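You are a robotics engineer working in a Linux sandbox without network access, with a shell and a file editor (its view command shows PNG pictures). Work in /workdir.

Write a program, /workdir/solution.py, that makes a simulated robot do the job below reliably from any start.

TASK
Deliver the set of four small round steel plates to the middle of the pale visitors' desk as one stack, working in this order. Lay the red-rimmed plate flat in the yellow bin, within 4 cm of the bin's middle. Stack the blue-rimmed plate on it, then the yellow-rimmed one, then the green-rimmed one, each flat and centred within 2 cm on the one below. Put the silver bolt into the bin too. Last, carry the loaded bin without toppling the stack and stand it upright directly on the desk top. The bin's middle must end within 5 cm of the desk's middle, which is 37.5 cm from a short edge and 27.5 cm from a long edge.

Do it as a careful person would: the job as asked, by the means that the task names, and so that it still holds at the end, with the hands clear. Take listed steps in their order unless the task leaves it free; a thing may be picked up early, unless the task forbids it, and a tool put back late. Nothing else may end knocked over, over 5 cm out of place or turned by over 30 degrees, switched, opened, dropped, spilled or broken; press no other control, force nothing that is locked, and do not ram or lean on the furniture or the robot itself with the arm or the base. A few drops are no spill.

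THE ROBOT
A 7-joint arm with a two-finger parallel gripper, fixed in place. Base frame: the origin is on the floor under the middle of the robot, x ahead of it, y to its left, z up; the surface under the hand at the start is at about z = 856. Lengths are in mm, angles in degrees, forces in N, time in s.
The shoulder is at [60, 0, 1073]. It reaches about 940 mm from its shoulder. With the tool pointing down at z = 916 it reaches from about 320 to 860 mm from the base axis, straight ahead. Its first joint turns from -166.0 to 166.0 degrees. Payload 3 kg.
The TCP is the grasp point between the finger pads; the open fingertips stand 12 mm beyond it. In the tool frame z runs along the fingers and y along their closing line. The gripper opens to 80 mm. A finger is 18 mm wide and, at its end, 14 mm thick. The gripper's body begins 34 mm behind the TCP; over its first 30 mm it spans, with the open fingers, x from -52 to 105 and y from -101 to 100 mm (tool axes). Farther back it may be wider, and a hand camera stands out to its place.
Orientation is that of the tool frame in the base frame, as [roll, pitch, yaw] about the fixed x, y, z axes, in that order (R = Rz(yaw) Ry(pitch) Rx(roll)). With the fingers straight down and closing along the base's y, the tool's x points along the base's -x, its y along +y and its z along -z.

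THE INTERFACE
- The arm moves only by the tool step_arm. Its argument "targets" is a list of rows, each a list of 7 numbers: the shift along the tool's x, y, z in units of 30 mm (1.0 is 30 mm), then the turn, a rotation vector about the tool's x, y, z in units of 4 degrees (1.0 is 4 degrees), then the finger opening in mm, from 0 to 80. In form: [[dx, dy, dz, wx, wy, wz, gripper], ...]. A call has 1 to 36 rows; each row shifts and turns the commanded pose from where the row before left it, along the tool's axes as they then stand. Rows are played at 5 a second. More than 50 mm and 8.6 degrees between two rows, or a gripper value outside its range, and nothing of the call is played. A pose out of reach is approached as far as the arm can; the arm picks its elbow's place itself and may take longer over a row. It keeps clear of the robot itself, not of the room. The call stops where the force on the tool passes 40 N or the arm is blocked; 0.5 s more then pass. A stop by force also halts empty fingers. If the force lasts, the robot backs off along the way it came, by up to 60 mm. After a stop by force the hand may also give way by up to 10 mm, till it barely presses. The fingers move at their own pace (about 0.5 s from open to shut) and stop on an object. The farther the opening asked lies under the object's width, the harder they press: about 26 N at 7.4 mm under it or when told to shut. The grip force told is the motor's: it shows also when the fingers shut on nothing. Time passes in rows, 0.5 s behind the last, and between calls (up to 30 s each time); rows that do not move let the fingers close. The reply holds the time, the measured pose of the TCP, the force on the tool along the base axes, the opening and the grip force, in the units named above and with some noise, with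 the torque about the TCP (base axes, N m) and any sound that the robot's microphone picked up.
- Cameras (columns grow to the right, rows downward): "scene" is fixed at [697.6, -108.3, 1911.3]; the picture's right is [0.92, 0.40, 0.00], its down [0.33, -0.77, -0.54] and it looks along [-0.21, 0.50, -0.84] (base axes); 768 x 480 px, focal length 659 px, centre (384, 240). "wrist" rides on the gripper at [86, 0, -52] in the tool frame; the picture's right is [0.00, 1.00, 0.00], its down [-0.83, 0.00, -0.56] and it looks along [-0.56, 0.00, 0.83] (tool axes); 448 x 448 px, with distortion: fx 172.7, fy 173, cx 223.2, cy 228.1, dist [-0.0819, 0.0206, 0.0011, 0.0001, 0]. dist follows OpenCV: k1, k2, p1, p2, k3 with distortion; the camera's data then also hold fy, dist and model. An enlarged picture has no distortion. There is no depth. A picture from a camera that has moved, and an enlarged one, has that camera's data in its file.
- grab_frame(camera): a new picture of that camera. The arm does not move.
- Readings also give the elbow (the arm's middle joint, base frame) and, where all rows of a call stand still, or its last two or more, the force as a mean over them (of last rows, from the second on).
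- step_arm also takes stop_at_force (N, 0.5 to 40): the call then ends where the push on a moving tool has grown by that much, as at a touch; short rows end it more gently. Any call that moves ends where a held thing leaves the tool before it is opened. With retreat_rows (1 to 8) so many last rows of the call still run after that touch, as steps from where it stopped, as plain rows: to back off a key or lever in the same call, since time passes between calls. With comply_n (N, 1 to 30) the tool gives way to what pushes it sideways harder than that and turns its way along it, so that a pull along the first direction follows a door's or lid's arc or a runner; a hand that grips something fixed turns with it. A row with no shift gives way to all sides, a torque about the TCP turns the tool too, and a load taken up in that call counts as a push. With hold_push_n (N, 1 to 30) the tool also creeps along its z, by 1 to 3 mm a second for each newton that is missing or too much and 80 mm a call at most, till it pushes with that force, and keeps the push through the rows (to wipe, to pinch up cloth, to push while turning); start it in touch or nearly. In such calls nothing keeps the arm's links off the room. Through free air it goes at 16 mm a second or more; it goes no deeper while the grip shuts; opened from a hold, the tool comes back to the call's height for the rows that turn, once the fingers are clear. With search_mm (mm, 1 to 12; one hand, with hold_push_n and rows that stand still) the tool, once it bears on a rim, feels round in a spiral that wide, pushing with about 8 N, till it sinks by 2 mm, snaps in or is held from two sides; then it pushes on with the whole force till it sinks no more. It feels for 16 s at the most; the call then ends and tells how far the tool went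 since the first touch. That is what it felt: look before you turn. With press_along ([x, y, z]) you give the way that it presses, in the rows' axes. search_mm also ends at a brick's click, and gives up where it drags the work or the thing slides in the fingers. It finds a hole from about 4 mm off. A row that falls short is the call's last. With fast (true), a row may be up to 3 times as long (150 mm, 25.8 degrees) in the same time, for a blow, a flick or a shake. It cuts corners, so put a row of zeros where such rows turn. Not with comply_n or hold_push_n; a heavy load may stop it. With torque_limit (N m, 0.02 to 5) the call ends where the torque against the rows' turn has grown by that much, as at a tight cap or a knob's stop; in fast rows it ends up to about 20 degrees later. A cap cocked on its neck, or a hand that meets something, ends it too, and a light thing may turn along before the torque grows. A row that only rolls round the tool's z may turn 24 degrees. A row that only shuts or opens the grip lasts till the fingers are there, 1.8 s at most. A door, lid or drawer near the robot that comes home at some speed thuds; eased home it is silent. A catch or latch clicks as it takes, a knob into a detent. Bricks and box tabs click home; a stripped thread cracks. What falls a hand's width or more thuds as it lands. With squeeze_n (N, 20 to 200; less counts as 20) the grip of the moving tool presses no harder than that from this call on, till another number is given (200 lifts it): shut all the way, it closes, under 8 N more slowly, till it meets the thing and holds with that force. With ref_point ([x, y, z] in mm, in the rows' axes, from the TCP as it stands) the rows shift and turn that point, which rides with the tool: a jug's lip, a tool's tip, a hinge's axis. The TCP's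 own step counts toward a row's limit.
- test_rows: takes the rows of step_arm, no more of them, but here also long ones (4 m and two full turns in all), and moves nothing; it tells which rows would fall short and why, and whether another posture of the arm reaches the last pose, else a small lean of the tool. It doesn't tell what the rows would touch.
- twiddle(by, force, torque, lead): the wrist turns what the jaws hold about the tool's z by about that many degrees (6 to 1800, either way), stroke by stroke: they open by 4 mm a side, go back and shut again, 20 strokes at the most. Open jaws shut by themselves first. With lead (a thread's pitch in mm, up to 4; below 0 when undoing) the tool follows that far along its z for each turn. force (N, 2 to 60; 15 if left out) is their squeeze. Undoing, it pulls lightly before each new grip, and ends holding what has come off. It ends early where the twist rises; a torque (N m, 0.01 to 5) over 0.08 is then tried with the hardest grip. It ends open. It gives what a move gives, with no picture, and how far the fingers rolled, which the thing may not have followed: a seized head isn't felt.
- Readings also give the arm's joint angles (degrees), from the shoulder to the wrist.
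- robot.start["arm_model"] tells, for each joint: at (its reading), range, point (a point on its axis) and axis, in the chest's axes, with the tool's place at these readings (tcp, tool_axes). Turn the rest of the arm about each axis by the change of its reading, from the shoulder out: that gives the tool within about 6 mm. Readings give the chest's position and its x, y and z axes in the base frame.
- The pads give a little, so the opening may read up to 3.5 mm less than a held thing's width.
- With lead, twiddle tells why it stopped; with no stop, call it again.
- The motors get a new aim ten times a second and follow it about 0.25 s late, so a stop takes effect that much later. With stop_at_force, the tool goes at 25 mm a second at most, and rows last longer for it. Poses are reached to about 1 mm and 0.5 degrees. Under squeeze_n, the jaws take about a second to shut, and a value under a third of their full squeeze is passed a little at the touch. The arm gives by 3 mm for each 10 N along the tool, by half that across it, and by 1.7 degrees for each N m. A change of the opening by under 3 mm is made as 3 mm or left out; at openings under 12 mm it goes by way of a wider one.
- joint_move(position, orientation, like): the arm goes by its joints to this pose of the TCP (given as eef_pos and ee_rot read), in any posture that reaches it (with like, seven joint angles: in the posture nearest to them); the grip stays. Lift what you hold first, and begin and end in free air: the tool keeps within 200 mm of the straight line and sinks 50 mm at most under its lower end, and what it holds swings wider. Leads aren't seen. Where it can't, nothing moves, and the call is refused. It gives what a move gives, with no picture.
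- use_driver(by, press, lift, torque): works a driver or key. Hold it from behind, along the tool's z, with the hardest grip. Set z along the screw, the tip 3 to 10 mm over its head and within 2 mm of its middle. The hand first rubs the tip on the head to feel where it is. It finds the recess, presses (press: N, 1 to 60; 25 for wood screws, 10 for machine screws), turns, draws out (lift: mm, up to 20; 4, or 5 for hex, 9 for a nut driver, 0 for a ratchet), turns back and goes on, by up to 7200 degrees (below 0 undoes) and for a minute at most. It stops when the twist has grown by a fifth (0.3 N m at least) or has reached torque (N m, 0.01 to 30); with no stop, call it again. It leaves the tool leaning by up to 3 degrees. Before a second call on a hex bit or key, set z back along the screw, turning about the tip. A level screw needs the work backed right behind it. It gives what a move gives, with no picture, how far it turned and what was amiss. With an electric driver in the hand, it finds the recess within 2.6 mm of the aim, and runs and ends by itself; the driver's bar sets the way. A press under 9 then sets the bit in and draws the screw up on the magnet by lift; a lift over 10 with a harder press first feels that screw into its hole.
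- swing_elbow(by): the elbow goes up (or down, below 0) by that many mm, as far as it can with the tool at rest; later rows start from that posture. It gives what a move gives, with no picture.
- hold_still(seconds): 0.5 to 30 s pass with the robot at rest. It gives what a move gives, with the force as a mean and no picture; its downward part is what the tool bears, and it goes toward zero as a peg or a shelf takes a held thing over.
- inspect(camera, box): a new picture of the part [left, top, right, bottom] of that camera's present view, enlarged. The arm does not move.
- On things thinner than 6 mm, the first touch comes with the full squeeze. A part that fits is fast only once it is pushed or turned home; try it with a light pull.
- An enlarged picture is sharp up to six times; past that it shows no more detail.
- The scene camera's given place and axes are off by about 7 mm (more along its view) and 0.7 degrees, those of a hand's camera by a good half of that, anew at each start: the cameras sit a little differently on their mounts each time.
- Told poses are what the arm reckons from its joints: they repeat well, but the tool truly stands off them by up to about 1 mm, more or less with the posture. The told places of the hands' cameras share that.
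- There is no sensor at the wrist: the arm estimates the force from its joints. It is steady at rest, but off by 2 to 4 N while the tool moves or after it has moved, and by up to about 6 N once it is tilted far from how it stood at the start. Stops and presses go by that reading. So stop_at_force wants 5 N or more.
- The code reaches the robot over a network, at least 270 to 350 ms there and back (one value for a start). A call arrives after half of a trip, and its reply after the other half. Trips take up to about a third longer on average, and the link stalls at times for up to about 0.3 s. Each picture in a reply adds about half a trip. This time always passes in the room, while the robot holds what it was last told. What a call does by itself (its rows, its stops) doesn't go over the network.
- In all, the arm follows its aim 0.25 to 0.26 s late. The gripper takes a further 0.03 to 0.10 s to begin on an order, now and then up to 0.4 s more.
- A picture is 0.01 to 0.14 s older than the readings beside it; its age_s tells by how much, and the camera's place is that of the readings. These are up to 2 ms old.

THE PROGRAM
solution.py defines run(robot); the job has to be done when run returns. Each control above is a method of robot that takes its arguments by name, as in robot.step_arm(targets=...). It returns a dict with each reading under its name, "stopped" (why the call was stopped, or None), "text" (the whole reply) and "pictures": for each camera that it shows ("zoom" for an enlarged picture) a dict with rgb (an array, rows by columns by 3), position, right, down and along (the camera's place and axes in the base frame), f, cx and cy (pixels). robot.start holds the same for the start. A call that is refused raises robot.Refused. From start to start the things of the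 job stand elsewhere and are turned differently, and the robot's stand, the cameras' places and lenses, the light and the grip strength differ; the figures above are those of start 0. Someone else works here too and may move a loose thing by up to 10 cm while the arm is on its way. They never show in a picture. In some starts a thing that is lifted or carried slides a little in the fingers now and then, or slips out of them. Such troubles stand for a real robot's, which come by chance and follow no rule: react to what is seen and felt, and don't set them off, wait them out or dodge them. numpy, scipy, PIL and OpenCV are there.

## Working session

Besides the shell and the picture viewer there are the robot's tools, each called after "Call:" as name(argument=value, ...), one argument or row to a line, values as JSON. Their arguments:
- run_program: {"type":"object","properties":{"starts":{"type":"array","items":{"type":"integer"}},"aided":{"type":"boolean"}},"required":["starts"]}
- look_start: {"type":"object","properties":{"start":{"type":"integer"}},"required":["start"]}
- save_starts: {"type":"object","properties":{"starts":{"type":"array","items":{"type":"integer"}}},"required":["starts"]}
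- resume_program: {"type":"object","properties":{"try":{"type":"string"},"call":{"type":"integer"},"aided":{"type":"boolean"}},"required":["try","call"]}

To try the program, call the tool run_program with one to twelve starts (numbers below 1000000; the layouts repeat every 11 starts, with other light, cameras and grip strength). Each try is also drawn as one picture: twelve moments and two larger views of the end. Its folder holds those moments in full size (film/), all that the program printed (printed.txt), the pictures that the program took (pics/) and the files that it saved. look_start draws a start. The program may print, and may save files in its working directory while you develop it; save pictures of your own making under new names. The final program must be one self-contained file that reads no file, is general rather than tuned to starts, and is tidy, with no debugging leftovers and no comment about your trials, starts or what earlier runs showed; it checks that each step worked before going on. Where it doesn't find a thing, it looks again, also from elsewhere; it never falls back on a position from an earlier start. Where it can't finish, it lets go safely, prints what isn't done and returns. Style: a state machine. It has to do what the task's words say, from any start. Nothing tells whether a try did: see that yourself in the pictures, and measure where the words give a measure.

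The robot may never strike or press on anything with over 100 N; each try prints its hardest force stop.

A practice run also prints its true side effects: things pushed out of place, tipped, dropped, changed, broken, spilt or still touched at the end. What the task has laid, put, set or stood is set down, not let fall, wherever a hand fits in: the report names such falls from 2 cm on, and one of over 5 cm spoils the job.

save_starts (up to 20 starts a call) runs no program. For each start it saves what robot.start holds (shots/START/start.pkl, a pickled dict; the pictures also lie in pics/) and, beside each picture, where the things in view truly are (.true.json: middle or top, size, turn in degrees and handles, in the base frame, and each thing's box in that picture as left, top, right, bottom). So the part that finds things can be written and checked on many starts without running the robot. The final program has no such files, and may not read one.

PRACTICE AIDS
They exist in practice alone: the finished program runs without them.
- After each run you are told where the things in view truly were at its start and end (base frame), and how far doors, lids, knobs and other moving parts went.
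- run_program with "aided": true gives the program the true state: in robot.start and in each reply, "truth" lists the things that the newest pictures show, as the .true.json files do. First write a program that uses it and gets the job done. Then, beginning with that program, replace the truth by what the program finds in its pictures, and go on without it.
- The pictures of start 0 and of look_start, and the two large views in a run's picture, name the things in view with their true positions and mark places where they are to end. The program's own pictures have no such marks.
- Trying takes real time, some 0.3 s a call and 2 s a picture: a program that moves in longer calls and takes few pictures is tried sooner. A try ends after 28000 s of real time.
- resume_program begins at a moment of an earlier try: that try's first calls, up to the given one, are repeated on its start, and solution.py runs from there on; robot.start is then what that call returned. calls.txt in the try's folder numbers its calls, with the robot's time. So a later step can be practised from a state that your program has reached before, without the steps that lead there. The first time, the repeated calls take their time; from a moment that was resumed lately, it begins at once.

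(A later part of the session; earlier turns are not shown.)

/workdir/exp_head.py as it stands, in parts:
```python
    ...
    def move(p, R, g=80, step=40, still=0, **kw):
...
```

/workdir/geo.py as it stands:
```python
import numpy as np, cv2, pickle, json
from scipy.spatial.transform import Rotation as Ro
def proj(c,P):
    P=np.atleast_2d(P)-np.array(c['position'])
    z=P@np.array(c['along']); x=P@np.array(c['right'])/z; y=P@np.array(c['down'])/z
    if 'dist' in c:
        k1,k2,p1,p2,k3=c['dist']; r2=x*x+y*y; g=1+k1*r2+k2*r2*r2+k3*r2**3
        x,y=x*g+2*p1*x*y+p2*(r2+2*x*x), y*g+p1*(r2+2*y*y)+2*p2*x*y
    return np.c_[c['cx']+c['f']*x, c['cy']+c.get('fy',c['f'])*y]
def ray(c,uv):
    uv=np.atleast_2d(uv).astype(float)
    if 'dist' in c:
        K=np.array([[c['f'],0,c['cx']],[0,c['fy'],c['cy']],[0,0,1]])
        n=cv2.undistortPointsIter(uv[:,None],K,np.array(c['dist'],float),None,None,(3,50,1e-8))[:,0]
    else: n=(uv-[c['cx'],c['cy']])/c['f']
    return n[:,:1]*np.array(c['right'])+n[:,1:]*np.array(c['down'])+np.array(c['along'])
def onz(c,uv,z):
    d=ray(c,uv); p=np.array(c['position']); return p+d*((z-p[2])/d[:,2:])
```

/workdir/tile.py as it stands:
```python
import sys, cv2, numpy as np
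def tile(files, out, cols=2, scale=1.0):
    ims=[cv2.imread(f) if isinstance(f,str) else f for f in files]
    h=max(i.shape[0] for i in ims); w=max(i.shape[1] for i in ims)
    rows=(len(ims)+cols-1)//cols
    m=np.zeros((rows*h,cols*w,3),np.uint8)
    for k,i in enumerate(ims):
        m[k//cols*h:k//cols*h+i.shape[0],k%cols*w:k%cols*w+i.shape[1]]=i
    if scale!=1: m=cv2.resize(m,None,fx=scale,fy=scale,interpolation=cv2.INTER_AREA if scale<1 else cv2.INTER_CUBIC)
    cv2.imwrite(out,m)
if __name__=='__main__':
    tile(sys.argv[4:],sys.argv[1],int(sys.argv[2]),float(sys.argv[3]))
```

View /workdir/runs/010_start9/film.png

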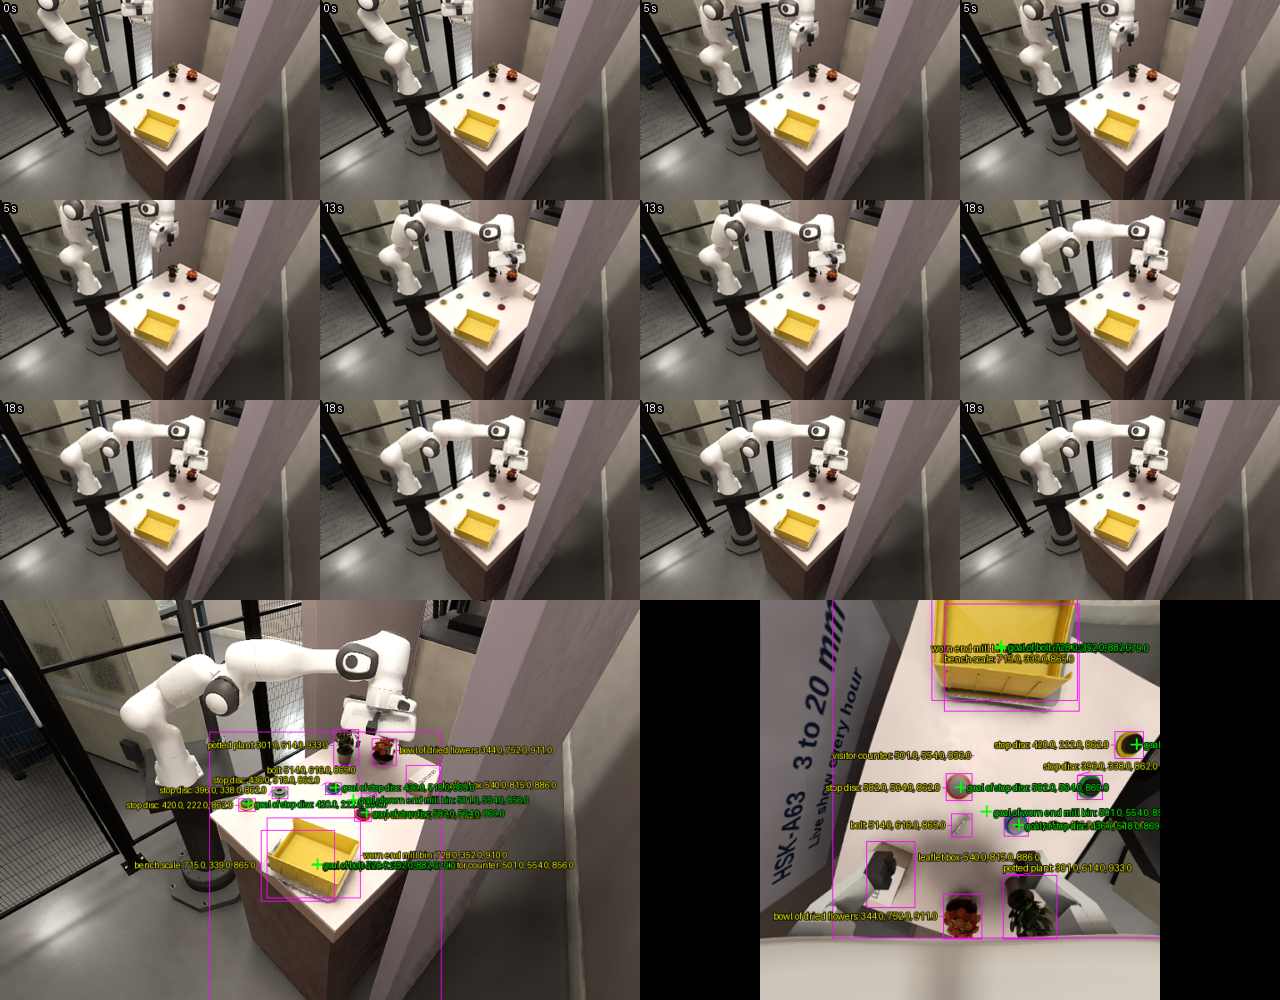

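```bash
cd /workdir; cat > show.py <<'E'
import pickle,sys,cv2,numpy as np
from tile import tile
def load(run):
    L=pickle.load(open(f'runs/{run}/log.pkl','rb'))
    for tag,r in L:
        for c in r['pictures'].values():
            if c['rgb'].ndim<3: c['rgb']=cv2.imdecode(c['rgb'],1)
    return L
if __name__=='__main__':
    ims=[]
    for run in sys.argv[1].split(','):
        for tag,r in load(run):
            if any(tag==p or (p.endswith('*') and tag.startswith(p[:-1])) for p in sys.argv[2].split(',')):
                for k,c in r['pictures'].items():
                    im=np.ascontiguousarray(c['rgb'][...,::-1]); cv2.putText(im,run[9:]+' '+tag,(4,14),0,.5,(255,0,255),1); ims.append(im)
    tile(ims,'/tmp/t.png',int(sys.argv[3]),float(sys.argv[4]))
E
python3 show.py 010_start4 'hover2,near2,down2,grip2,porch2,held2,placed2,placed2_zoom,front2,front2_zoom,front3_zoom,hoverbolt_zoom,downbolt,heldbolt,placedbolt,loaded' 4 1
```

```text
(no output)
```

View /tmp/t.png

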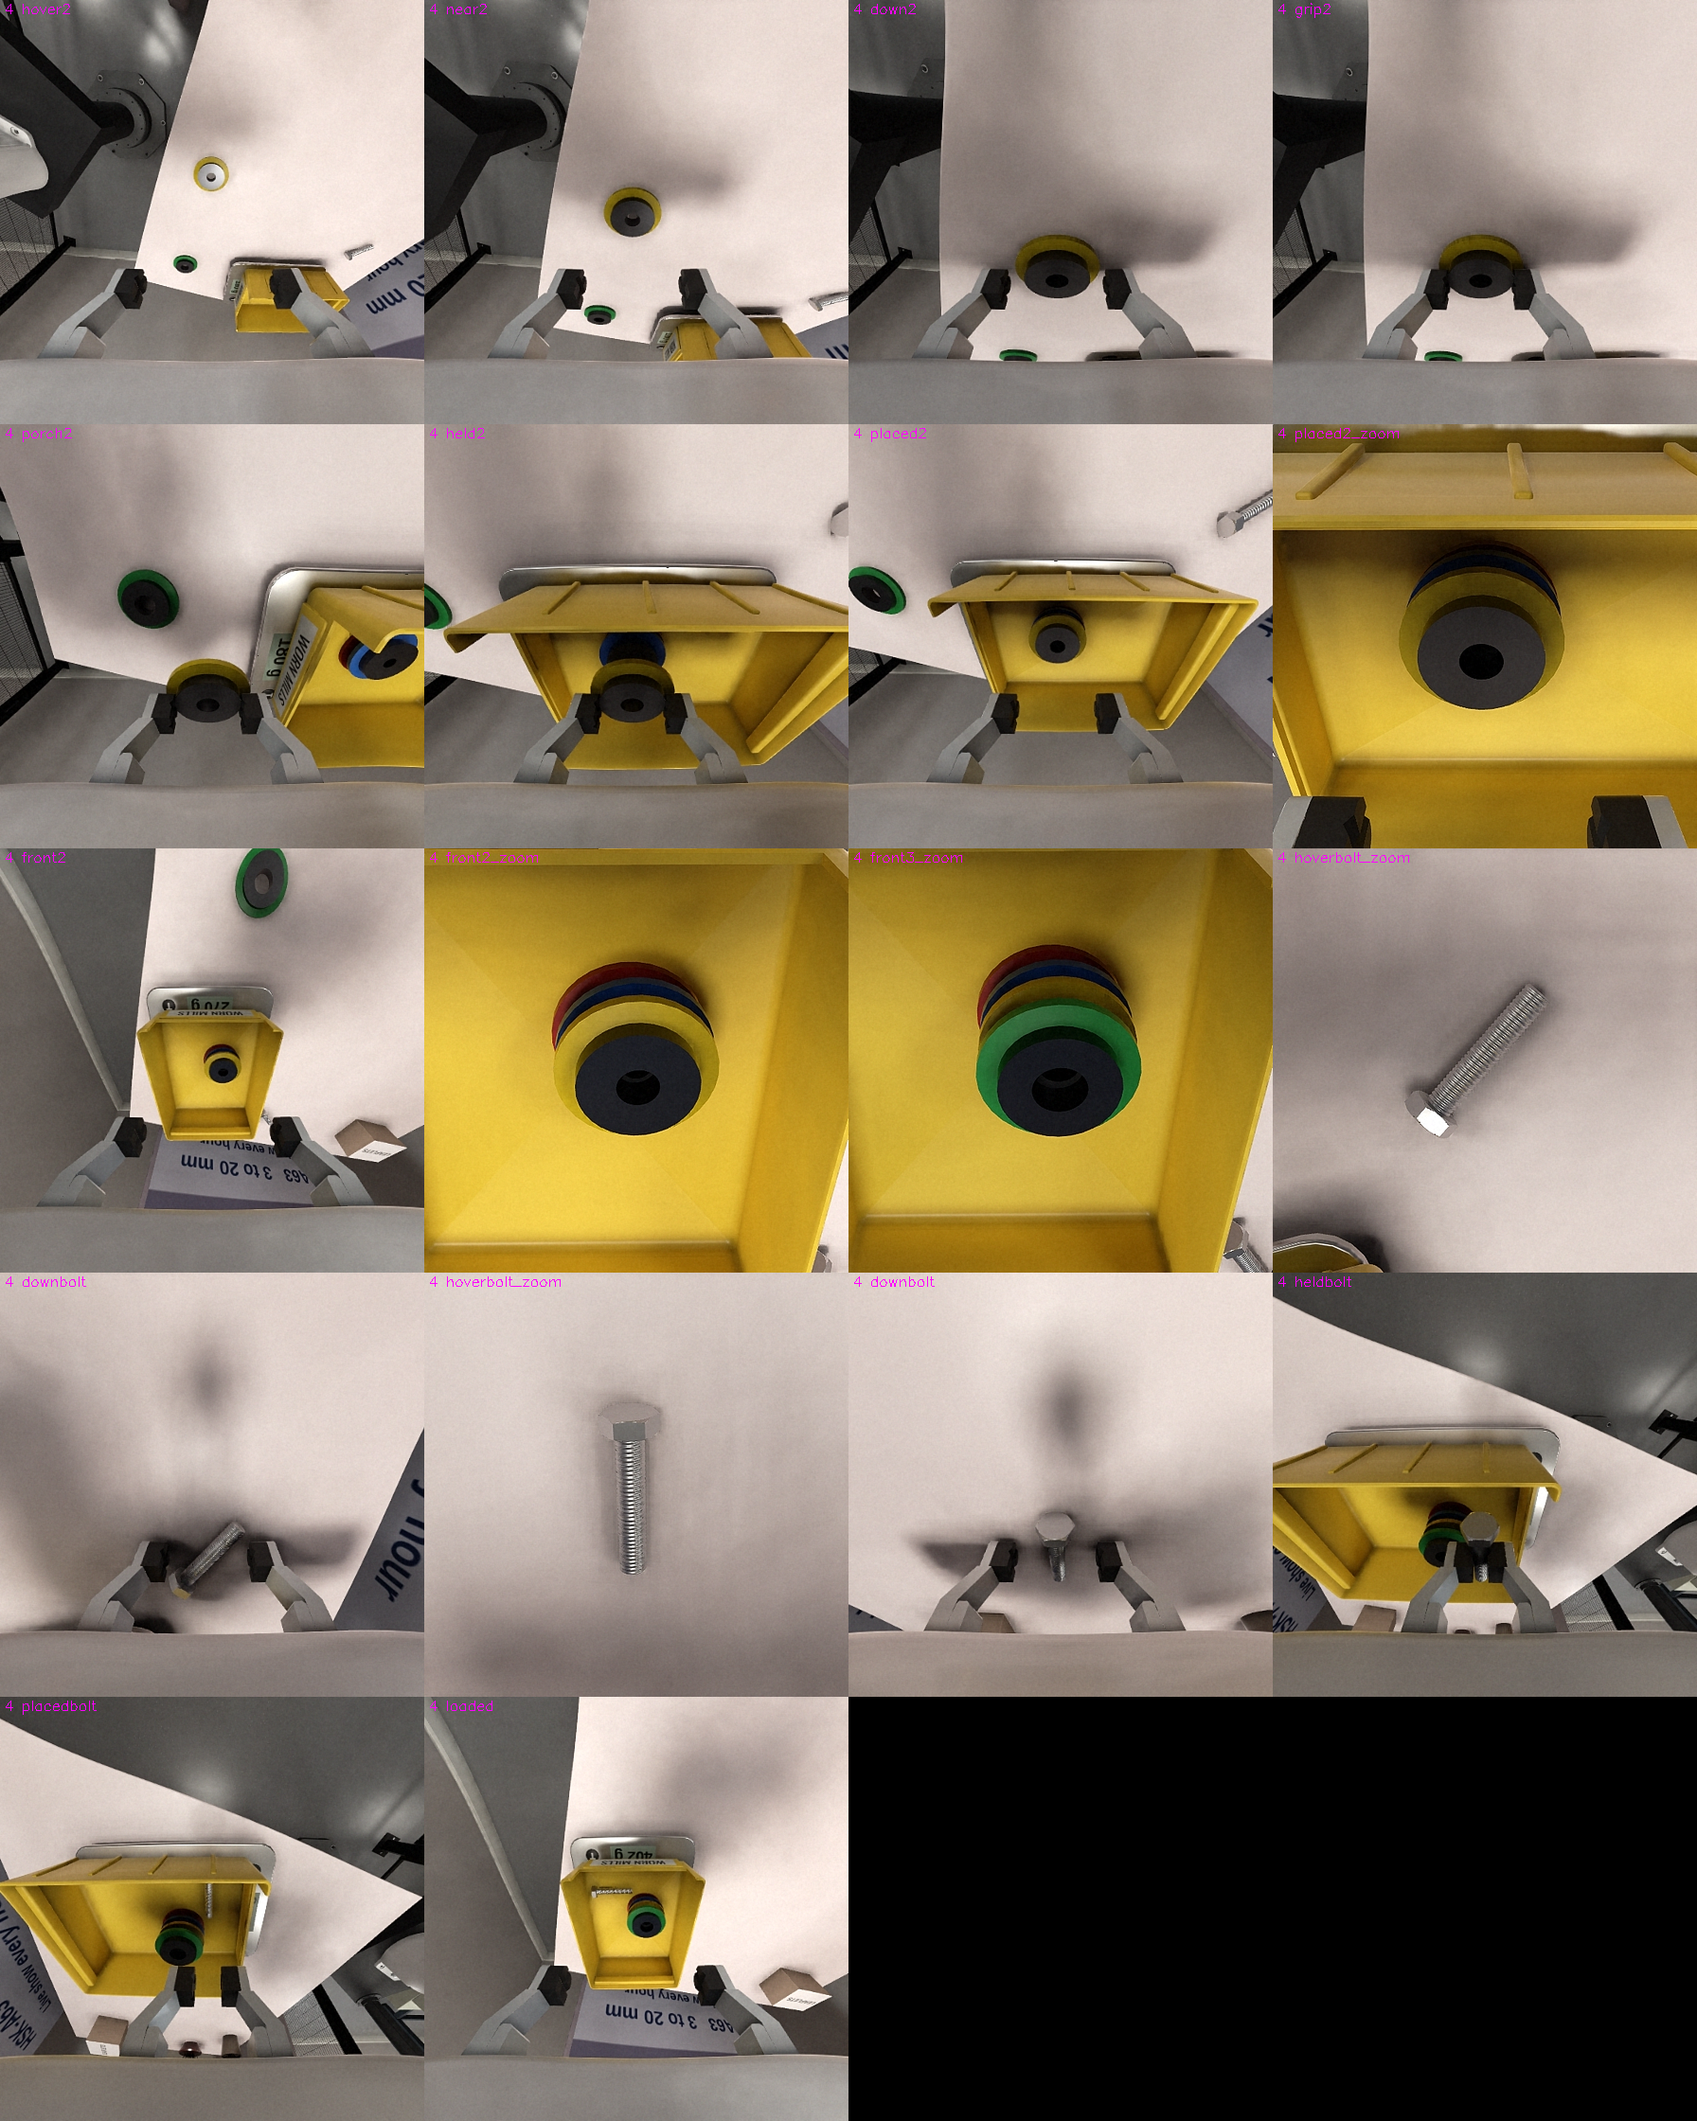

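```bash
cd /workdir; cat > stats.py <<'E'
import numpy as np, cv2, glob
from show import load
from geo import *
import collections
S=collections.defaultdict(list)
for run in sorted(glob.glob('runs/010*')+glob.glob('runs/008*')):
    L=load(run[5:]); casts=[]
    for tag,r in L:
        if not tag.startswith(('survey','hover','near','front','down')) or not r.get('discs'): continue
        c=list(r['pictures'].values())[0]; im=cv2.GaussianBlur(c['rgb'].astype(np.float32),(0,0),.7); pos=np.array(c['position'])
        def samp(P,name):
            if ((P-pos)@np.array(c['along'])).min()<30: return
            uv=proj(c,P).round().astype(int); ok=(uv>2).all(1)&(uv[:,0]<445)&(uv[:,1]<275)
            if ok.all(): S[name].append(np.median(im[uv[:,1],uv[:,0]],0))
        for k,d in enumerate(r['discs']):
            p=np.array(d['centre'])
            if np.linalg.norm(p-pos)>400: continue
            if p[2]>870 and (not tag.startswith('front') or int(tag[5])!=k): continue
            a=np.arctan2(*(pos-p)[1::-1])+np.linspace(-1.5,1.5,9)
            samp(p+np.c_[24*np.cos(a),24*np.sin(a),-np.ones(9)],'ring%d%s'%(k,'b'*(p[2]>870)))
            samp(p+np.c_[14*np.cos(a),14*np.sin(a),6*np.ones(9)],'hub%s'%('b'*(p[2]>870)))
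        t=r['T'].get('worn end mill bin')
        if tag.startswith(('survey','front')):
            samp(np.array(t['centre'])+np.array([[20,20,0],[20,25,0],[25,20,0]]),'bin')
            samp(np.array(r['T']['visitor counter']['top'])+np.array([[0,0,0],[0,60,0],[-50,-30,0],[30,0,0],[0,-40,0]]),'desk')
            for n in ('potted plant','bowl of dried flowers'):
                if n in r['T']: samp(np.array(r['T'][n]['centre'])+np.array([[0,0,35],[10,0,35],[0,10,35],[-10,0,35],[0,-10,35]]),n)
for k in sorted(S):
    a=np.array(S[k],np.float32); h=cv2.cvtColor(a[None]/255,cv2.COLOR_RGB2HSV)[0]; hh=(h[:,0]+40)%360-40
    q=[0,2,50,98,100]
    print(k.ljust(22),len(a),'H',np.percentile(hh,q).round(),'S',np.percentile(h[:,1],q).round(2),'V',np.percentile(h[:,2]*255,q).round())
E
python3 stats.py; python3 - <<'E'
import pickle,numpy as np
from tile import tile
ims=[]
for s in range(20):
    r=pickle.load(open(f'/workdir/shots/{s}/start.pkl','rb')); ims.append(np.ascontiguousarray(r['pictures']['wrist']['rgb'][...,::-1]))
    if s<11: print(s,r['eef_pos'],r['ee_rot'],r['joint angles'])
tile(ims,'/tmp/t.png',5,.6)
E
```

```text
0 [296.8, 445.6, 1168.1] [180.0, 0.0, 180.0] [60.5, -10.3, 1.4, 115.9, 0.3, 74.4, 61.8]
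1 [295.4, 337.2, 1190.1] [-179.9, 0.1, -179.9] [51.4, -27.0, 3.0, 128.3, 1.3, 78.6, 53.7]
2 [157.3, 522.2, 1192.9] [-180.0, 0.0, 180.0] [79.0, -5.8, 0.4, 107.3, 0.0, 78.4, 79.4]
3 [307.4, 406.3, 1185.6] [179.9, 0.0, 179.9] [57.5, -15.5, 1.0, 118.7, 0.3, 76.8, 58.5]
4 [110.2, 377.1, 1224.6] [180.0, 0.0, -180.0] [74.2, -32.2, 6.1, 127.2, 3.3, 84.9, 79.1]
5 [233.9, 382.9, 1232.8] [180.0, 0.0, 180.0] [62.1, -24.9, 2.7, 120.3, 1.1, 84.5, 64.5]
6 [399.8, 314.7, 1255.7] [180.0, 0.0, -180.0] [39.4, -16.8, 2.8, 109.7, 0.8, 87.1, 42.1]
7 [320.7, 399.7, 1217.9] [-179.8, 0.0, -180.0] [54.7, -15.0, 1.9, 113.4, 0.4, 81.8, 56.5]
8 [239.9, 308.8, 1182.6] [-180.0, 0.0, -180.0] [19.1, -43.8, 29.7, 135.9, 20.1, 84.3, 39.4]
9 [109.2, 428.2, 1254.7] [-180.0, 0.0, 180.0] [72.8, -22.7, 8.4, 114.9, 3.2, 87.6, 80.4]
10 [468.5, 211.4, 1240.2] [180.0, 0.0, 180.0] [25.1, -17.8, 1.8, 112.9, 0.6, 84.9, 26.9]Traceback (most recent call last):
  File "/workdir/stats.py", line 20, in <module>
    samp(p+np.c_[24*np.cos(a),24*np.sin(a),-np.ones(9)],'ring%d%s'%(k,'b'*(p[2]>870)))
                                                                      ~~~^^~~~~~~~~~
TypeError: can't multiply sequence by non-int of type 'numpy.bool'
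```

View /tmp/t.png

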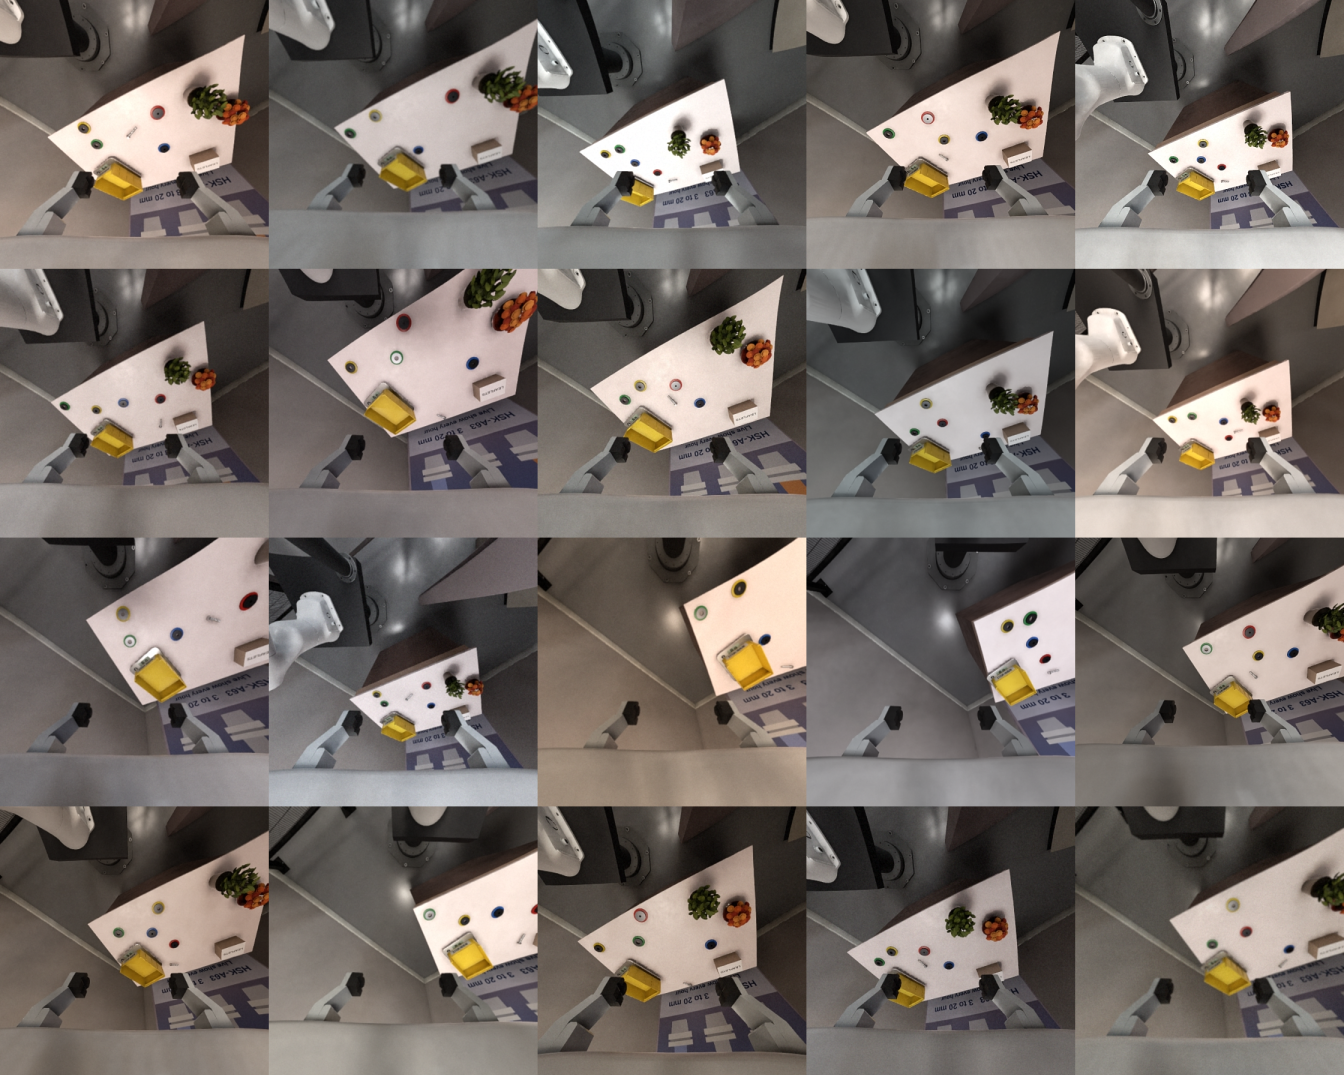

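```bash
cd /workdir; sed -i "s/'b'\*(p\[2\]>870)/'b'*int(p[2]>870)/g" stats.py; python3 stats.py; python3 - <<'E'
import pickle,numpy as np
from tile import tile
ims=[]
for s in range(20):
    r=pickle.load(open(f'/workdir/shots/{s}/start.pkl','rb')); ims.append(np.ascontiguousarray(r['pictures']['scene']['rgb'][...,::-1]))
    if s>10: print(s,r['eef_pos'],r['ee_rot'],r['joint angles'])
tile(ims,'/tmp/t.png',5,.4)
print(r['arm_model']); print([k for k in r])
E
```

```text
bin                    98 H [40. 43. 46. 54. 58.] S [0.42 0.48 0.68 0.75 0.76] V [186. 190. 215. 255. 255.]
bowl of dried flowers  25 H [ 9. 10. 17. 22. 23.] S [0.54 0.61 0.79 0.88 0.88] V [ 79.  80. 139. 187. 187.]
desk                   98 H [-25. -22.  18.  99. 279.] S [0.   0.   0.1  0.22 0.27] V [150. 154. 218. 255. 255.]
hub                    395 H [-40. -35.  31. 317. 320.] S [0.   0.01 0.08 0.43 0.8 ] V [ 11.  17.  65. 226. 241.]
hubb                   98 H [-36. -17. 231. 292. 304.] S [0.   0.05 0.17 0.6  0.83] V [18. 20. 31. 47. 53.]
potted plant           30 H [43. 49. 67. 75. 77.] S [0.54 0.55 0.67 0.78 0.79] V [11. 12. 28. 53. 67.]
ring0                  81 H [-11.  -5.   4.  17.  22.] S [0.07 0.1  0.57 0.85 0.86] V [ 78.  79. 135. 210. 224.]
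ring0b                 28 H [-2. -2.  5. 37. 42.] S [0.68 0.69 0.75 0.83 0.83] V [ 82.  84. 122. 156. 161.]
ring1                  105 H [-23.   7. 220. 275. 309.] S [0.04 0.05 0.5  0.86 0.89] V [ 23.  45. 109. 181. 201.]
ring1b                 26 H [  4.   5. 213. 229. 235.] S [0.12 0.17 0.59 0.82 0.9 ] V [ 32.  34.  97. 123. 123.]
ring2                  100 H [ 8. 13. 46. 51. 52.] S [0.07 0.17 0.66 0.91 0.91] V [ 36.  42. 131. 192. 196.]
ring2b                 23 H [ 1.  8. 46. 51. 52.] S [0.24 0.33 0.78 0.89 0.9 ] V [ 41.  45. 136. 170. 171.]
ring3                  114 H [ 26.  67. 128. 142. 146.] S [0.05 0.1  0.42 0.75 0.8 ] V [ 42.  47.  90. 169. 203.]
ring3b                 21 H [ 53.  62. 128. 135. 137.] S [0.5  0.51 0.61 0.88 0.91] V [ 45.  51.  88. 118. 120.]
11 [70.6, 398.9, 1250.9] [180.0, 0.0, -180.0] [69.7, -29.2, 14.0, 120.3, 6.7, 88.2, 81.7]
12 [516.3, -13.8, 1264.0] [179.9, 0.1, -179.9] [-0.9, -17.8, -0.7, 109.4, -0.1, 88.3, -1.6]
13 [460.7, -109.9, 1261.1] [-180.0, -0.1, -179.9] [-11.8, -24.9, -2.7, 116.2, -1.1, 88.8, -14.3]
14 [385.5, 187.1, 1245.0] [-180.0, 0.0, 180.0] [22.9, -32.5, 5.0, 124.5, 2.8, 87.9, 27.0]
15 [313.1, 242.4, 1246.0] [-180.0, 0.0, 180.0] [35.8, -36.9, 5.5, 127.4, 3.3, 89.4, 40.1]
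16 [389.6, -86.1, 1241.3] [-179.9, 0.0, -179.8] [-7.0, -38.8, -5.2, 129.4, -3.4, 89.3, -11.2]
17 [217.7, 433.6, 1196.3] [-180.0, 0.0, 180.0] [74.4, -18.1, -3.8, 119.5, -1.2, 78.5, 71.0]
18 [205.0, 491.4, 1176.1] [180.0, 0.0, -180.0] [73.2, -9.0, 0.4, 113.3, 0.1, 75.7, 73.5]
19 [391.0, 163.6, 1209.8] [180.0, 0.0, 180.0] [21.8, -34.3, 3.4, 131.1, 1.9, 83.2, 24.4]
{'at': [21.77, -34.32, 3.41, 131.07, 1.95, 83.25, 24.37], 'range': [[-164.0, 164.0], [-99.0, 99.0], [-164.0, 164.0], [6.0, 174.0], [-164.0, 164.0], [-33.0, 179.0], [-209.0, 119.0]], 'point': [[60.0, 0.0, 0.0], [60.0, 0.0, 0.0], [-105.5, -66.1, 261.0], [-44.1, -36.3, 307.4], [311.0, 127.5, 343.9], [311.0, 127.5, 343.9], [391.0, 163.8, 236.8]], 'axis': [[0.0, 0.0, 1.0], [-0.3709, 0.9287, 0.0], [-0.5236, -0.2092, 0.8259], [-0.4159, 0.9088, -0.0335], [0.9046, 0.4096, -0.1183], [-0.4125, 0.911, 0.0002], [-0.0007, -0.0002, -1.0]], 'slides': [False, False, False, False, False, False, False], 'tcp': [391.0, 163.8, 136.8], 'tool_axes': [[-1.0, 0.0001, 0.0007], [0.0001, 1.0, -0.0002], [-0.0007, -0.0002, -1.0]]}
['stopped', 'text', 'time', 'eef_pos', 'ee_rot', 'force', 'torque', 'finger_gap', 'grasp_force', 'joint angles', 'elbow', 'chest position', 'chest axes', 'pictures', 'arm_model']
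```

View /tmp/t.png

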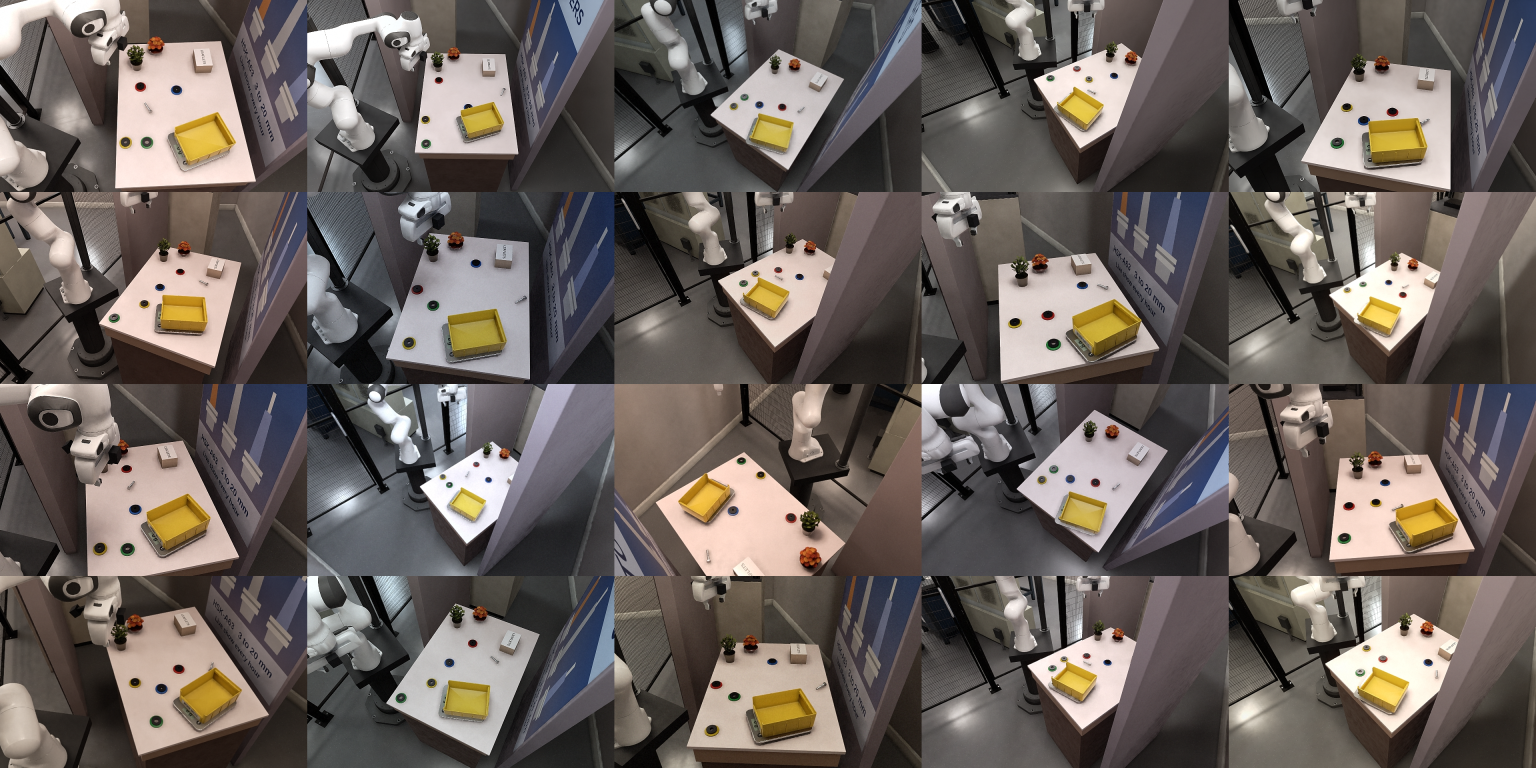

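```bash
mkdir -p /workdir/src; cd /workdir; cat > src/a_base.py <<'E'
"""Stack four steel plates in the yellow bin, add the bolt, and stand the bin at the desk's middle.

Lengths are in mm and angles in degrees, in the base frame unless said otherwise.
"""
import itertools
from dataclasses import dataclass, replace

import cv2
import numpy as np
from scipy.spatial.transform import Rotation

DESK_Z = 856.0
DESK_HALF = np.array([275.0, 375.0])
ORDER = ("red", "blue", "yellow", "green")
HUES = {"red": (0, 28), "blue": (218, 35), "yellow": (50, 28), "green": (135, 40), "brown": (24, 22)}
PLATE_HEIGHT, FLANGE_HEIGHT, FLANGE_RADIUS, HUB_RADIUS = 12.0, 5.0, 27.0, 20.0
BIN_FLOOR, BIN_SILL, BIN_RIM = 4.0, 39.0, 70.0
SHOULDER = np.array([60.0, 0.0, 1073.0])
UP = np.array([0.0, 0.0, 1.0])


# ---------------------------------------------------------------- geometry

def unit(angle):
    return np.array([np.cos(np.radians(angle)), np.sin(np.radians(angle)), 0.0])


def bearing(vector):
    return np.degrees(np.arctan2(vector[1], vector[0]))


def wrap(angle, period=360.0):
    return (angle + period / 2) % period - period / 2


def normalised(vectors):
    return vectors / np.linalg.norm(vectors, axis=-1, keepdims=True)


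def apart(a, b):
    """Distance of two points as seen from above."""
    return float(np.hypot(a[0] - b[0], a[1] - b[1]))


def turned(yaw):
    return Rotation.from_euler("z", yaw, degrees=True).as_matrix()


def corners(box):
    """The eight corners of a box given as (x0, x1, y0, y1, z0, z1)."""
    return np.array(list(itertools.product(*np.reshape(box, (3, 2)))), float)


def circle(radius, z, count=32):
    return np.array([radius * unit(a) + z * UP for a in np.arange(count) * 360 / count])


def skin(box, step=5.0):
    """Points spread over the faces of a box."""
    ticks = [np.linspace(a, b, int(np.ceil((b - a) / step)) + 1) for a, b in np.reshape(box, (3, 2))]
    grid = np.stack(np.meshgrid(*ticks, indexing="ij"), -1)
    outer = np.ones(grid.shape[:3], bool)
    outer[1:-1, 1:-1, 1:-1] = False
    return grid[outer]


@dataclass
class Thing:
    """Where a rigid thing is: the middle of its underside and its axes (as columns)."""
    origin: np.ndarray
    axes: np.ndarray

    def at(self, points):
        return np.asarray(points, float) @ self.axes.T + self.origin

    def local(self, points):
        return (points - self.origin) @ self.axes

    @property
    def yaw(self):
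        return bearing(self.axes[:, 0])

    @property
    def tilt(self):
        return np.degrees(np.arccos(min(1.0, abs(self.axes[2, 2]))))


# The bin's x runs from its low front wall to its rear wall.
BIN_WALLS = [(-100, 100, 71, 75, 0, BIN_RIM), (-100, 100, -75, -71, 0, BIN_RIM), (96, 100, -75, 75, 0, BIN_RIM),
             (-100, -96, -75, 75, 0, BIN_SILL), (-100, -96, 58, 75, 0, BIN_RIM), (-100, -96, -75, -58, 0, BIN_RIM)]
BIN_LIP = (84, 96, -71, 71, 55, 63)
SCALE = (-128, 92, -85, 85, -18, 0)
BOLT = (-29, 29, -10, 10, 0, 17)

# An outline is a list of convex parts, each with +1 if the thing's colour lies inside it and -1 if outside.
FLANGE = np.vstack([circle(FLANGE_RADIUS, 0), circle(FLANGE_RADIUS, FLANGE_HEIGHT)])
HUB = np.vstack([circle(HUB_RADIUS, FLANGE_HEIGHT), circle(HUB_RADIUS, PLATE_HEIGHT)])
PLATE_OUTLINE = [(FLANGE, 1), (HUB, -1), (circle(HUB_RADIUS, PLATE_HEIGHT), -1)]
BIN_OUTLINE = [(corners(wall), 1) for wall in BIN_WALLS]
DESK_OUTLINE = [(corners((-DESK_HALF[0], DESK_HALF[0], -DESK_HALF[1], DESK_HALF[1], 0, 0))[::2], 1)]


def hand_boxes(gap):
    """The hand as boxes in the tool frame: body, camera and wrist first, then the fingers."""
    boxes = [(-22, 22, -102, 102, -60, -34), (-31, 31, -104, 106, -125, -60), (-52, -29, -15, 15, -83, -46),
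             (84, 108, -15, 15, -80, -48), (74, 111, -15, 15, -84, -58), (28, 84, -7, 7, -100, -67),
             (-46, 46, -90, 46, -270, -110)]
    for half_width, inner, outer, z0, z1 in ((9.5, 0, 14, -6, 12), (10, 4, 20, -14, -6), (11, 8, 26, -34, -14)):
        inner, outer = gap / 2 + inner, gap / 2 + outer
        boxes += [(-half_width, half_width, inner, outer, z0, z1), (-half_width, half_width, -outer, -inner, z0, z1)]
    return np.array(boxes, float).reshape(-1, 3, 2)


E
cat > src/b_see.py <<'E'
# ---------------------------------------------------------------- pictures

class Calibration:
    """What is learnt about a camera: its error on the mount and its colour cast."""

    def __init__(self):
        self.mount = np.zeros(6)
        self.gains = np.ones(3, np.float32)


class View:
    """One picture with the camera that took it."""

    def __init__(self, picture, calibration, reading=None):
        self.picture, self.calibration = picture, calibration
        self.focal = picture["f"]
        self.matrix = np.array([[picture["f"], 0, picture["cx"]], [0, picture.get("fy", picture["f"]), picture["cy"]],
                                [0, 0, 1]])
        self.distortion = np.array(picture.get("dist", [0] * 5), float)
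        self.told_axes = np.array([picture["right"], picture["down"], picture["along"]], float).T
        self.rgb = cv2.GaussianBlur(picture["rgb"].astype(np.float32), (0, 0), 0.7 if self.focal < 300 else 1.2)
        self.clear = np.ones(self.rgb.shape[:2], bool) if reading is None else ~self._hand_pixels(reading)
        self._edges = {}

    @property
    def position(self):
        return self.picture["position"] + self.told_axes @ self.calibration.mount[:3]

    @property
    def axes(self):
        return self.told_axes @ Rotation.from_rotvec(self.calibration.mount[3:]).as_matrix()

    def directions(self, pixels):
        """Unit rays through pixels, in the camera's frame."""
        flat = cv2.undistortPointsIter(np.reshape(pixels, (-1, 1, 2)).astype(float), self.matrix, self.distortion,
                                       None, None, (cv2.TERM_CRITERIA_COUNT, 12, 0))[:, 0]
        return normalised(np.c_[flat, np.ones(len(flat))])

    def pixels(self, points):
        """Where points appear; those behind the camera get a place far outside the picture."""
        x, y, depth = np.moveaxis((points - self.position) @ self.axes, -1, 0)
        x, y = x / np.maximum(depth, 1), y / np.maximum(depth, 1)
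        k1, k2, p1, p2, k3 = self.distortion
        r2 = np.minimum(x * x + y * y, 6)
        radial = 1 + r2 * (k1 + r2 * (k2 + r2 * k3))
        bent = np.stack([x * radial + 2 * p1 * x * y + p2 * (r2 + 2 * x * x),
                         y * radial + 2 * p2 * x * y + p1 * (r2 + 2 * y * y)], -1)
        bent[(depth <= 1) | (r2 >= 6)] = -9
        return bent * np.diag(self.matrix)[:2] + self.matrix[:2, 2]

    def sample(self, layer, points):
        """A layer of the picture at a 2D array of points, and 1 where those points are in clear view."""
        where = self.pixels(points).astype(np.float32)
        seen = cv2.remap(self.clear.astype(np.float32), where, None, cv2.INTER_NEAREST)
        return cv2.remap(layer.astype(np.float32), where, None, cv2.INTER_LINEAR), seen

    def _hand_pixels(self, reading):
        height, width = self.rgb.shape[:2]
        grid = np.stack(np.meshgrid(np.arange(1.5, width, 4), np.arange(1.5, height, 4)), -1)
        tool = Thing(np.array(reading["eef_pos"]), Rotation.from_euler("xyz", reading["ee_rot"], degrees=True).as_matrix())
        rays = self.directions(grid) @ self.axes.T @ tool.axes
        boxes = np.delete(hand_boxes(reading["finger_gap"]), [3, 4, 5], 0) + [-3, 3]
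        reach = (boxes - tool.local(self.position)[:, None])[:, None] / (rays[..., None] + 1e-9)
        enter, leave = reach.min(3).max(2), reach.max(3).min(2)
        hidden = ((enter < leave) & (enter > 0)).any(0).reshape(grid.shape[:2])
        return cv2.resize(hidden.astype(np.float32), (width, height)) > 0.1

    def balanced(self):
        gains = self.calibration.gains
        return np.minimum(self.rgb * gains, 255 * gains.min())

    def colour(self, name):
        """A layer that is above zero where the picture has that colour."""
        rgb = self.balanced()
        hue, spread = np.radians(HUES[name])
        phases = np.radians([0, 120, 240]) - hue
        along, across = rgb @ np.cos(phases), rgb @ np.sin(phases)
        return (along - np.abs(across) / np.tan(spread) - 0.12 * rgb.max(2) - 3).astype(np.float32)

    def paleness(self):
        """The darkest channel, as a share of the brightest large surface in view."""
        grey = self.balanced().min(2)
        return grey / np.percentile(grey[self.clear], 96)

    def edges(self, name):
        """Rays to the border of a colour (or of 'pale' things), and the directions that lead out of it."""
        if name not in self._edges:
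            usable = self.clear
            if name == "pale":
                pale, window = self.paleness(), np.ones((7, 7))
                high, low = cv2.dilate(pale, window), cv2.erode(pale, window)
                layer, usable = pale - (high + low) / 2, usable & (high > 0.6) & (low < 0.75 * high)
            else:
                layer = self.colour(name)
            found = [np.zeros((0, 4))]
            slope = np.gradient(cv2.GaussianBlur(pale if name == "pale" else layer, (0, 0), 1.0))
            for down, right in ((0, 1), (1, 0)):
                beyond = np.roll(layer, (-down, -right), (0, 1))
                row, col = np.nonzero(((layer * beyond < 0) & usable)[:-1, :-1])
                share = layer[row, col] / (layer - beyond)[row, col]
                found.append(np.c_[col + right * share, row + down * share, slope[1][row, col], slope[0][row, col]])
            found = np.vstack(found + [[0, 0, 1, 0]])
            rays = self.directions(found[:, :2])
            outward = self.directions(found[:, :2] - normalised(found[:, 2:] + 1e-9)) - rays
            self._edges[name] = rays, normalised(outward)
        rays, outward = self._edges[name]
        return rays @ self.axes.T, outward @ self.axes.T


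def match_outline(view, thing, outline, colour, gate):
    """Pair the colour's border with the thing's outline.

    Gives, for each pair within the gate, the gap (as an angle), the outline's normal, the point on the outline
    (from the camera) and the number of the outline's edge.
    """
    rays, outward = view.edges(colour)
    middle = thing.origin - view.position
    distance = np.linalg.norm(middle)
    size = max(np.linalg.norm(part, axis=1).max() for part, _ in outline) + gate
    if size < distance:
        near = rays @ middle > np.sqrt(distance ** 2 - size ** 2)
        rays, outward = rays[near], outward[near]
    best = np.full(len(rays), gate / distance + 0.7 / view.focal)
    gaps, normals, points, numbers = np.zeros(len(rays)), 0 * rays, 0 * rays, np.full(len(rays), -1)
    for index, (part, sign) in enumerate(outline):
        hull = thing.at(part) - view.position
        ring = cv2.convexHull((hull[:, :2] / np.maximum(-hull[:, 2:], 1)).astype(np.float32), returnPoints=False)[:, 0]
        start, along = hull[ring], hull[np.roll(ring, -1)] - hull[ring]
        normal = normalised(np.cross(start, along))
        normal *= -np.sign(normal @ hull.mean(0))[:, None]
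        edge = (rays @ normal.T).argmax(1)
        normal, start, along = normal[edge], start[edge], along[edge]
        gap = (rays * normal).sum(1)
        better = (np.abs(gap) < best) & (sign * (outward * normal).sum(1) > 0.75)
        across = np.cross(rays, normal)
        share = np.clip(-(start * across).sum(1) / ((along * across).sum(1) + 1e-9), 0, 1)
        best[better], gaps[better], normals[better] = np.abs(gap[better]), gap[better], normal[better]
        points[better], numbers[better] = (start + share[:, None] * along)[better], 100 * index + ring[edge[better]]
    paired = numbers >= 0
    return gaps[paired], normals[paired], points[paired], numbers[paired]


def fit_outlines(views, models, gates, calibrate=False):
    """Move things till their outlines lie on the colour borders in all views.

    A model is (thing, outline, colour, freedom); freedom tells how far its shift and its turn, about the base
    axes, are expected to change. With calibrate, the camera's mount is corrected along with them.
    """
    freedom = np.concatenate([np.r_[f[:3], np.radians(f[3:])] for *_, f in models]
                             + [np.r_[[4.0] * 3, [0.01] * 3] * calibrate])
    total = np.zeros(len(freedom))
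    for gate in gates:
        normal_matrix, pull = np.eye(len(freedom)), -total
        for view, (index, (thing, outline, colour, _)) in itertools.product(views, enumerate(models)):
            gaps, normals, points, _ = match_outline(view, thing, outline, colour, gate)
            ranges = np.linalg.norm(points, axis=1, keepdims=True)
            rows = np.zeros((len(gaps), len(freedom)))
            lever = points + view.position - thing.origin
            rows[:, 6 * index:6 * index + 6] = np.c_[normals, np.cross(lever, normals)] / ranges
            rows[:, -6:] = -np.c_[normals @ view.told_axes, np.cross(points, normals) @ view.axes] / ranges
            rows *= freedom
            noise = 0.5 / view.focal + 0.3 / ranges[:, 0]
            tolerance = 0.4 * gate / ranges[:, 0] + 0.3 / view.focal
            weights = min(1, 60 / max(len(gaps), 1)) / noise ** 2 / (1 + (gaps / tolerance) ** 2)
            normal_matrix += rows.T @ (rows * weights[:, None])
            pull = pull + rows.T @ (gaps * weights)
        step = np.linalg.solve(normal_matrix, pull)
        total += step
        *moves, mount = (step * freedom).reshape(-1, 6)
        for (thing, *_), move in zip(models, moves):
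            thing.origin = thing.origin + move[:3]
            thing.axes = Rotation.from_rotvec(move[3:]).as_matrix() @ thing.axes
        views[0].calibration.mount += mount


def plan_grid(frame, half, step, z):
    """Points of a level grid at height z, around a frame's origin and along its axes."""
    ticks = [np.arange(-h, h + step / 2, step) for h in half]
    x, y = np.meshgrid(*ticks, indexing="ij")
    grid = x[..., None] * unit(frame.yaw) + y[..., None] * unit(frame.yaw + 90) + frame.origin
    grid[..., 2] = z
    return grid


def bar_kernel(length, width, angle, step):
    """A rectangle turned by an angle, as a filter on a plan grid."""
    reach = int(np.hypot(length, width) / 2 / step) + 1
    x, y = np.mgrid[-reach:reach + 1, -reach:reach + 1] * step
    cos, sin = unit(angle)[:2]
    inside = np.minimum(length / 2 - np.abs(x * cos + y * sin), width / 2 - np.abs(y * cos - x * sin))
    return np.clip(inside / step + 0.5, 0, 1).astype(np.float32)


def filtered(layer, kernel):
    return cv2.filter2D(layer, -1, kernel, borderType=cv2.BORDER_CONSTANT)


def peak(layer):
    return np.unravel_index(layer.argmax(), layer.shape)


def best_rectangle(evidence, grid, size, step):
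    """The place and turn of a rectangle that covers the most evidence."""
    scores = np.array([filtered(evidence, bar_kernel(*size, angle, step)) for angle in range(0, 180, 2)])
    turn, *cell = peak(scores)
    return grid[tuple(cell)].copy(), 2.0 * turn + bearing(grid[1, 0] - grid[0, 0]), scores.max() * step ** 2 / np.prod(size)


def find_desk(views):
    """The desk top, roughly; its x axis points away from the robot, across the short way."""
    grid = plan_grid(Thing(SHOULDER, np.eye(3)), (1200, 1200), 12, DESK_Z)
    evidence = np.zeros(grid.shape[:2], np.float32)
    for view in views:
        layer = np.where(view.paleness() > 0.72, 1, np.where(view.colour("yellow") > 0, 0.3, -0.4))
        evidence += np.prod(view.sample(layer, grid), 0) / len(views)
    origin, yaw, score = best_rectangle(evidence, grid, 2 * DESK_HALF, 12)
    if score < 0.2:
        return None
    return Thing(origin, turned(yaw if unit(yaw) @ (origin - SHOULDER) > 0 else yaw + 180))


def balance_colours(views, desk):
    """Take the colour cast out, so that the desk top is grey."""
    grid = plan_grid(desk, DESK_HALF - 20, 10, DESK_Z)
    colours = []
    for view in views:
        rgb, seen = view.sample(view.rgb, grid)
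        colours.append(rgb[(seen > 0) & (rgb.max(2) < 245) & (rgb.min(2) > 0.55 * np.median(rgb[seen > 0]))])
    colours = np.vstack(colours)
    views[0].calibration.gains = np.median(colours[:, 1:2] / colours, 0)
    for view in views:
        view._edges.clear()
E
cat > t_desk.py <<'E'
import pickle,json,time,glob
exec(open('src/a_base.py').read()+open('src/b_see.py').read())
for s in range(20):
    r=pickle.load(open(f'shots/{s}/start.pkl','rb')); T=[t for f in ('scene','wrist') for t in json.load(open(f'shots/{s}/pics/000_{f}.true.json'))['things'] if t['name']=='visitor counter'][0]
    t0=time.time(); v=[View(r['pictures']['wrist'],Calibration(),r),View(r['pictures']['scene'],Calibration())]
    d=find_desk(v); print(s,(d.origin-T['top']).round(),round(d.yaw-26),round(time.time()-t0,2))
E
python3 t_desk.py
```

```text
0 [3. 9. 0.] 0 0.44
1 [-9. -4.  0.] 0 0.4
2 [15. -4.  0.] 0 0.39
3 [-8. -3.  0.] 0 0.36
4 [ 3. -4.  0.] 0 0.39
5 [15. 19.  0.] 0 0.38
6 [2. 8. 0.] 0 0.41
7 [  3. -16.   0.] 0 0.41
8 [-9.  8.  0.] 0 0.39
9 [  3. -14.   0.] 0 0.36
10 [ 15. -16.   0.] 0 0.4
11 [  4. -15.   0.] 0 0.4
12 [15. -4.  0.] 0 0.39
13 [15. -4.  0.] 0 0.4
14 [ 15. -27.   0.] 0 0.39
15 [3. 8. 0.] 0 0.37
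16 [ 15. -17.   0.] 0 0.37
17 [2. 8. 0.] 0 0.39
18 [ 3. -4.  0.] 0 0.39
19 [ 3. -4.  0.] 0 0.38
```

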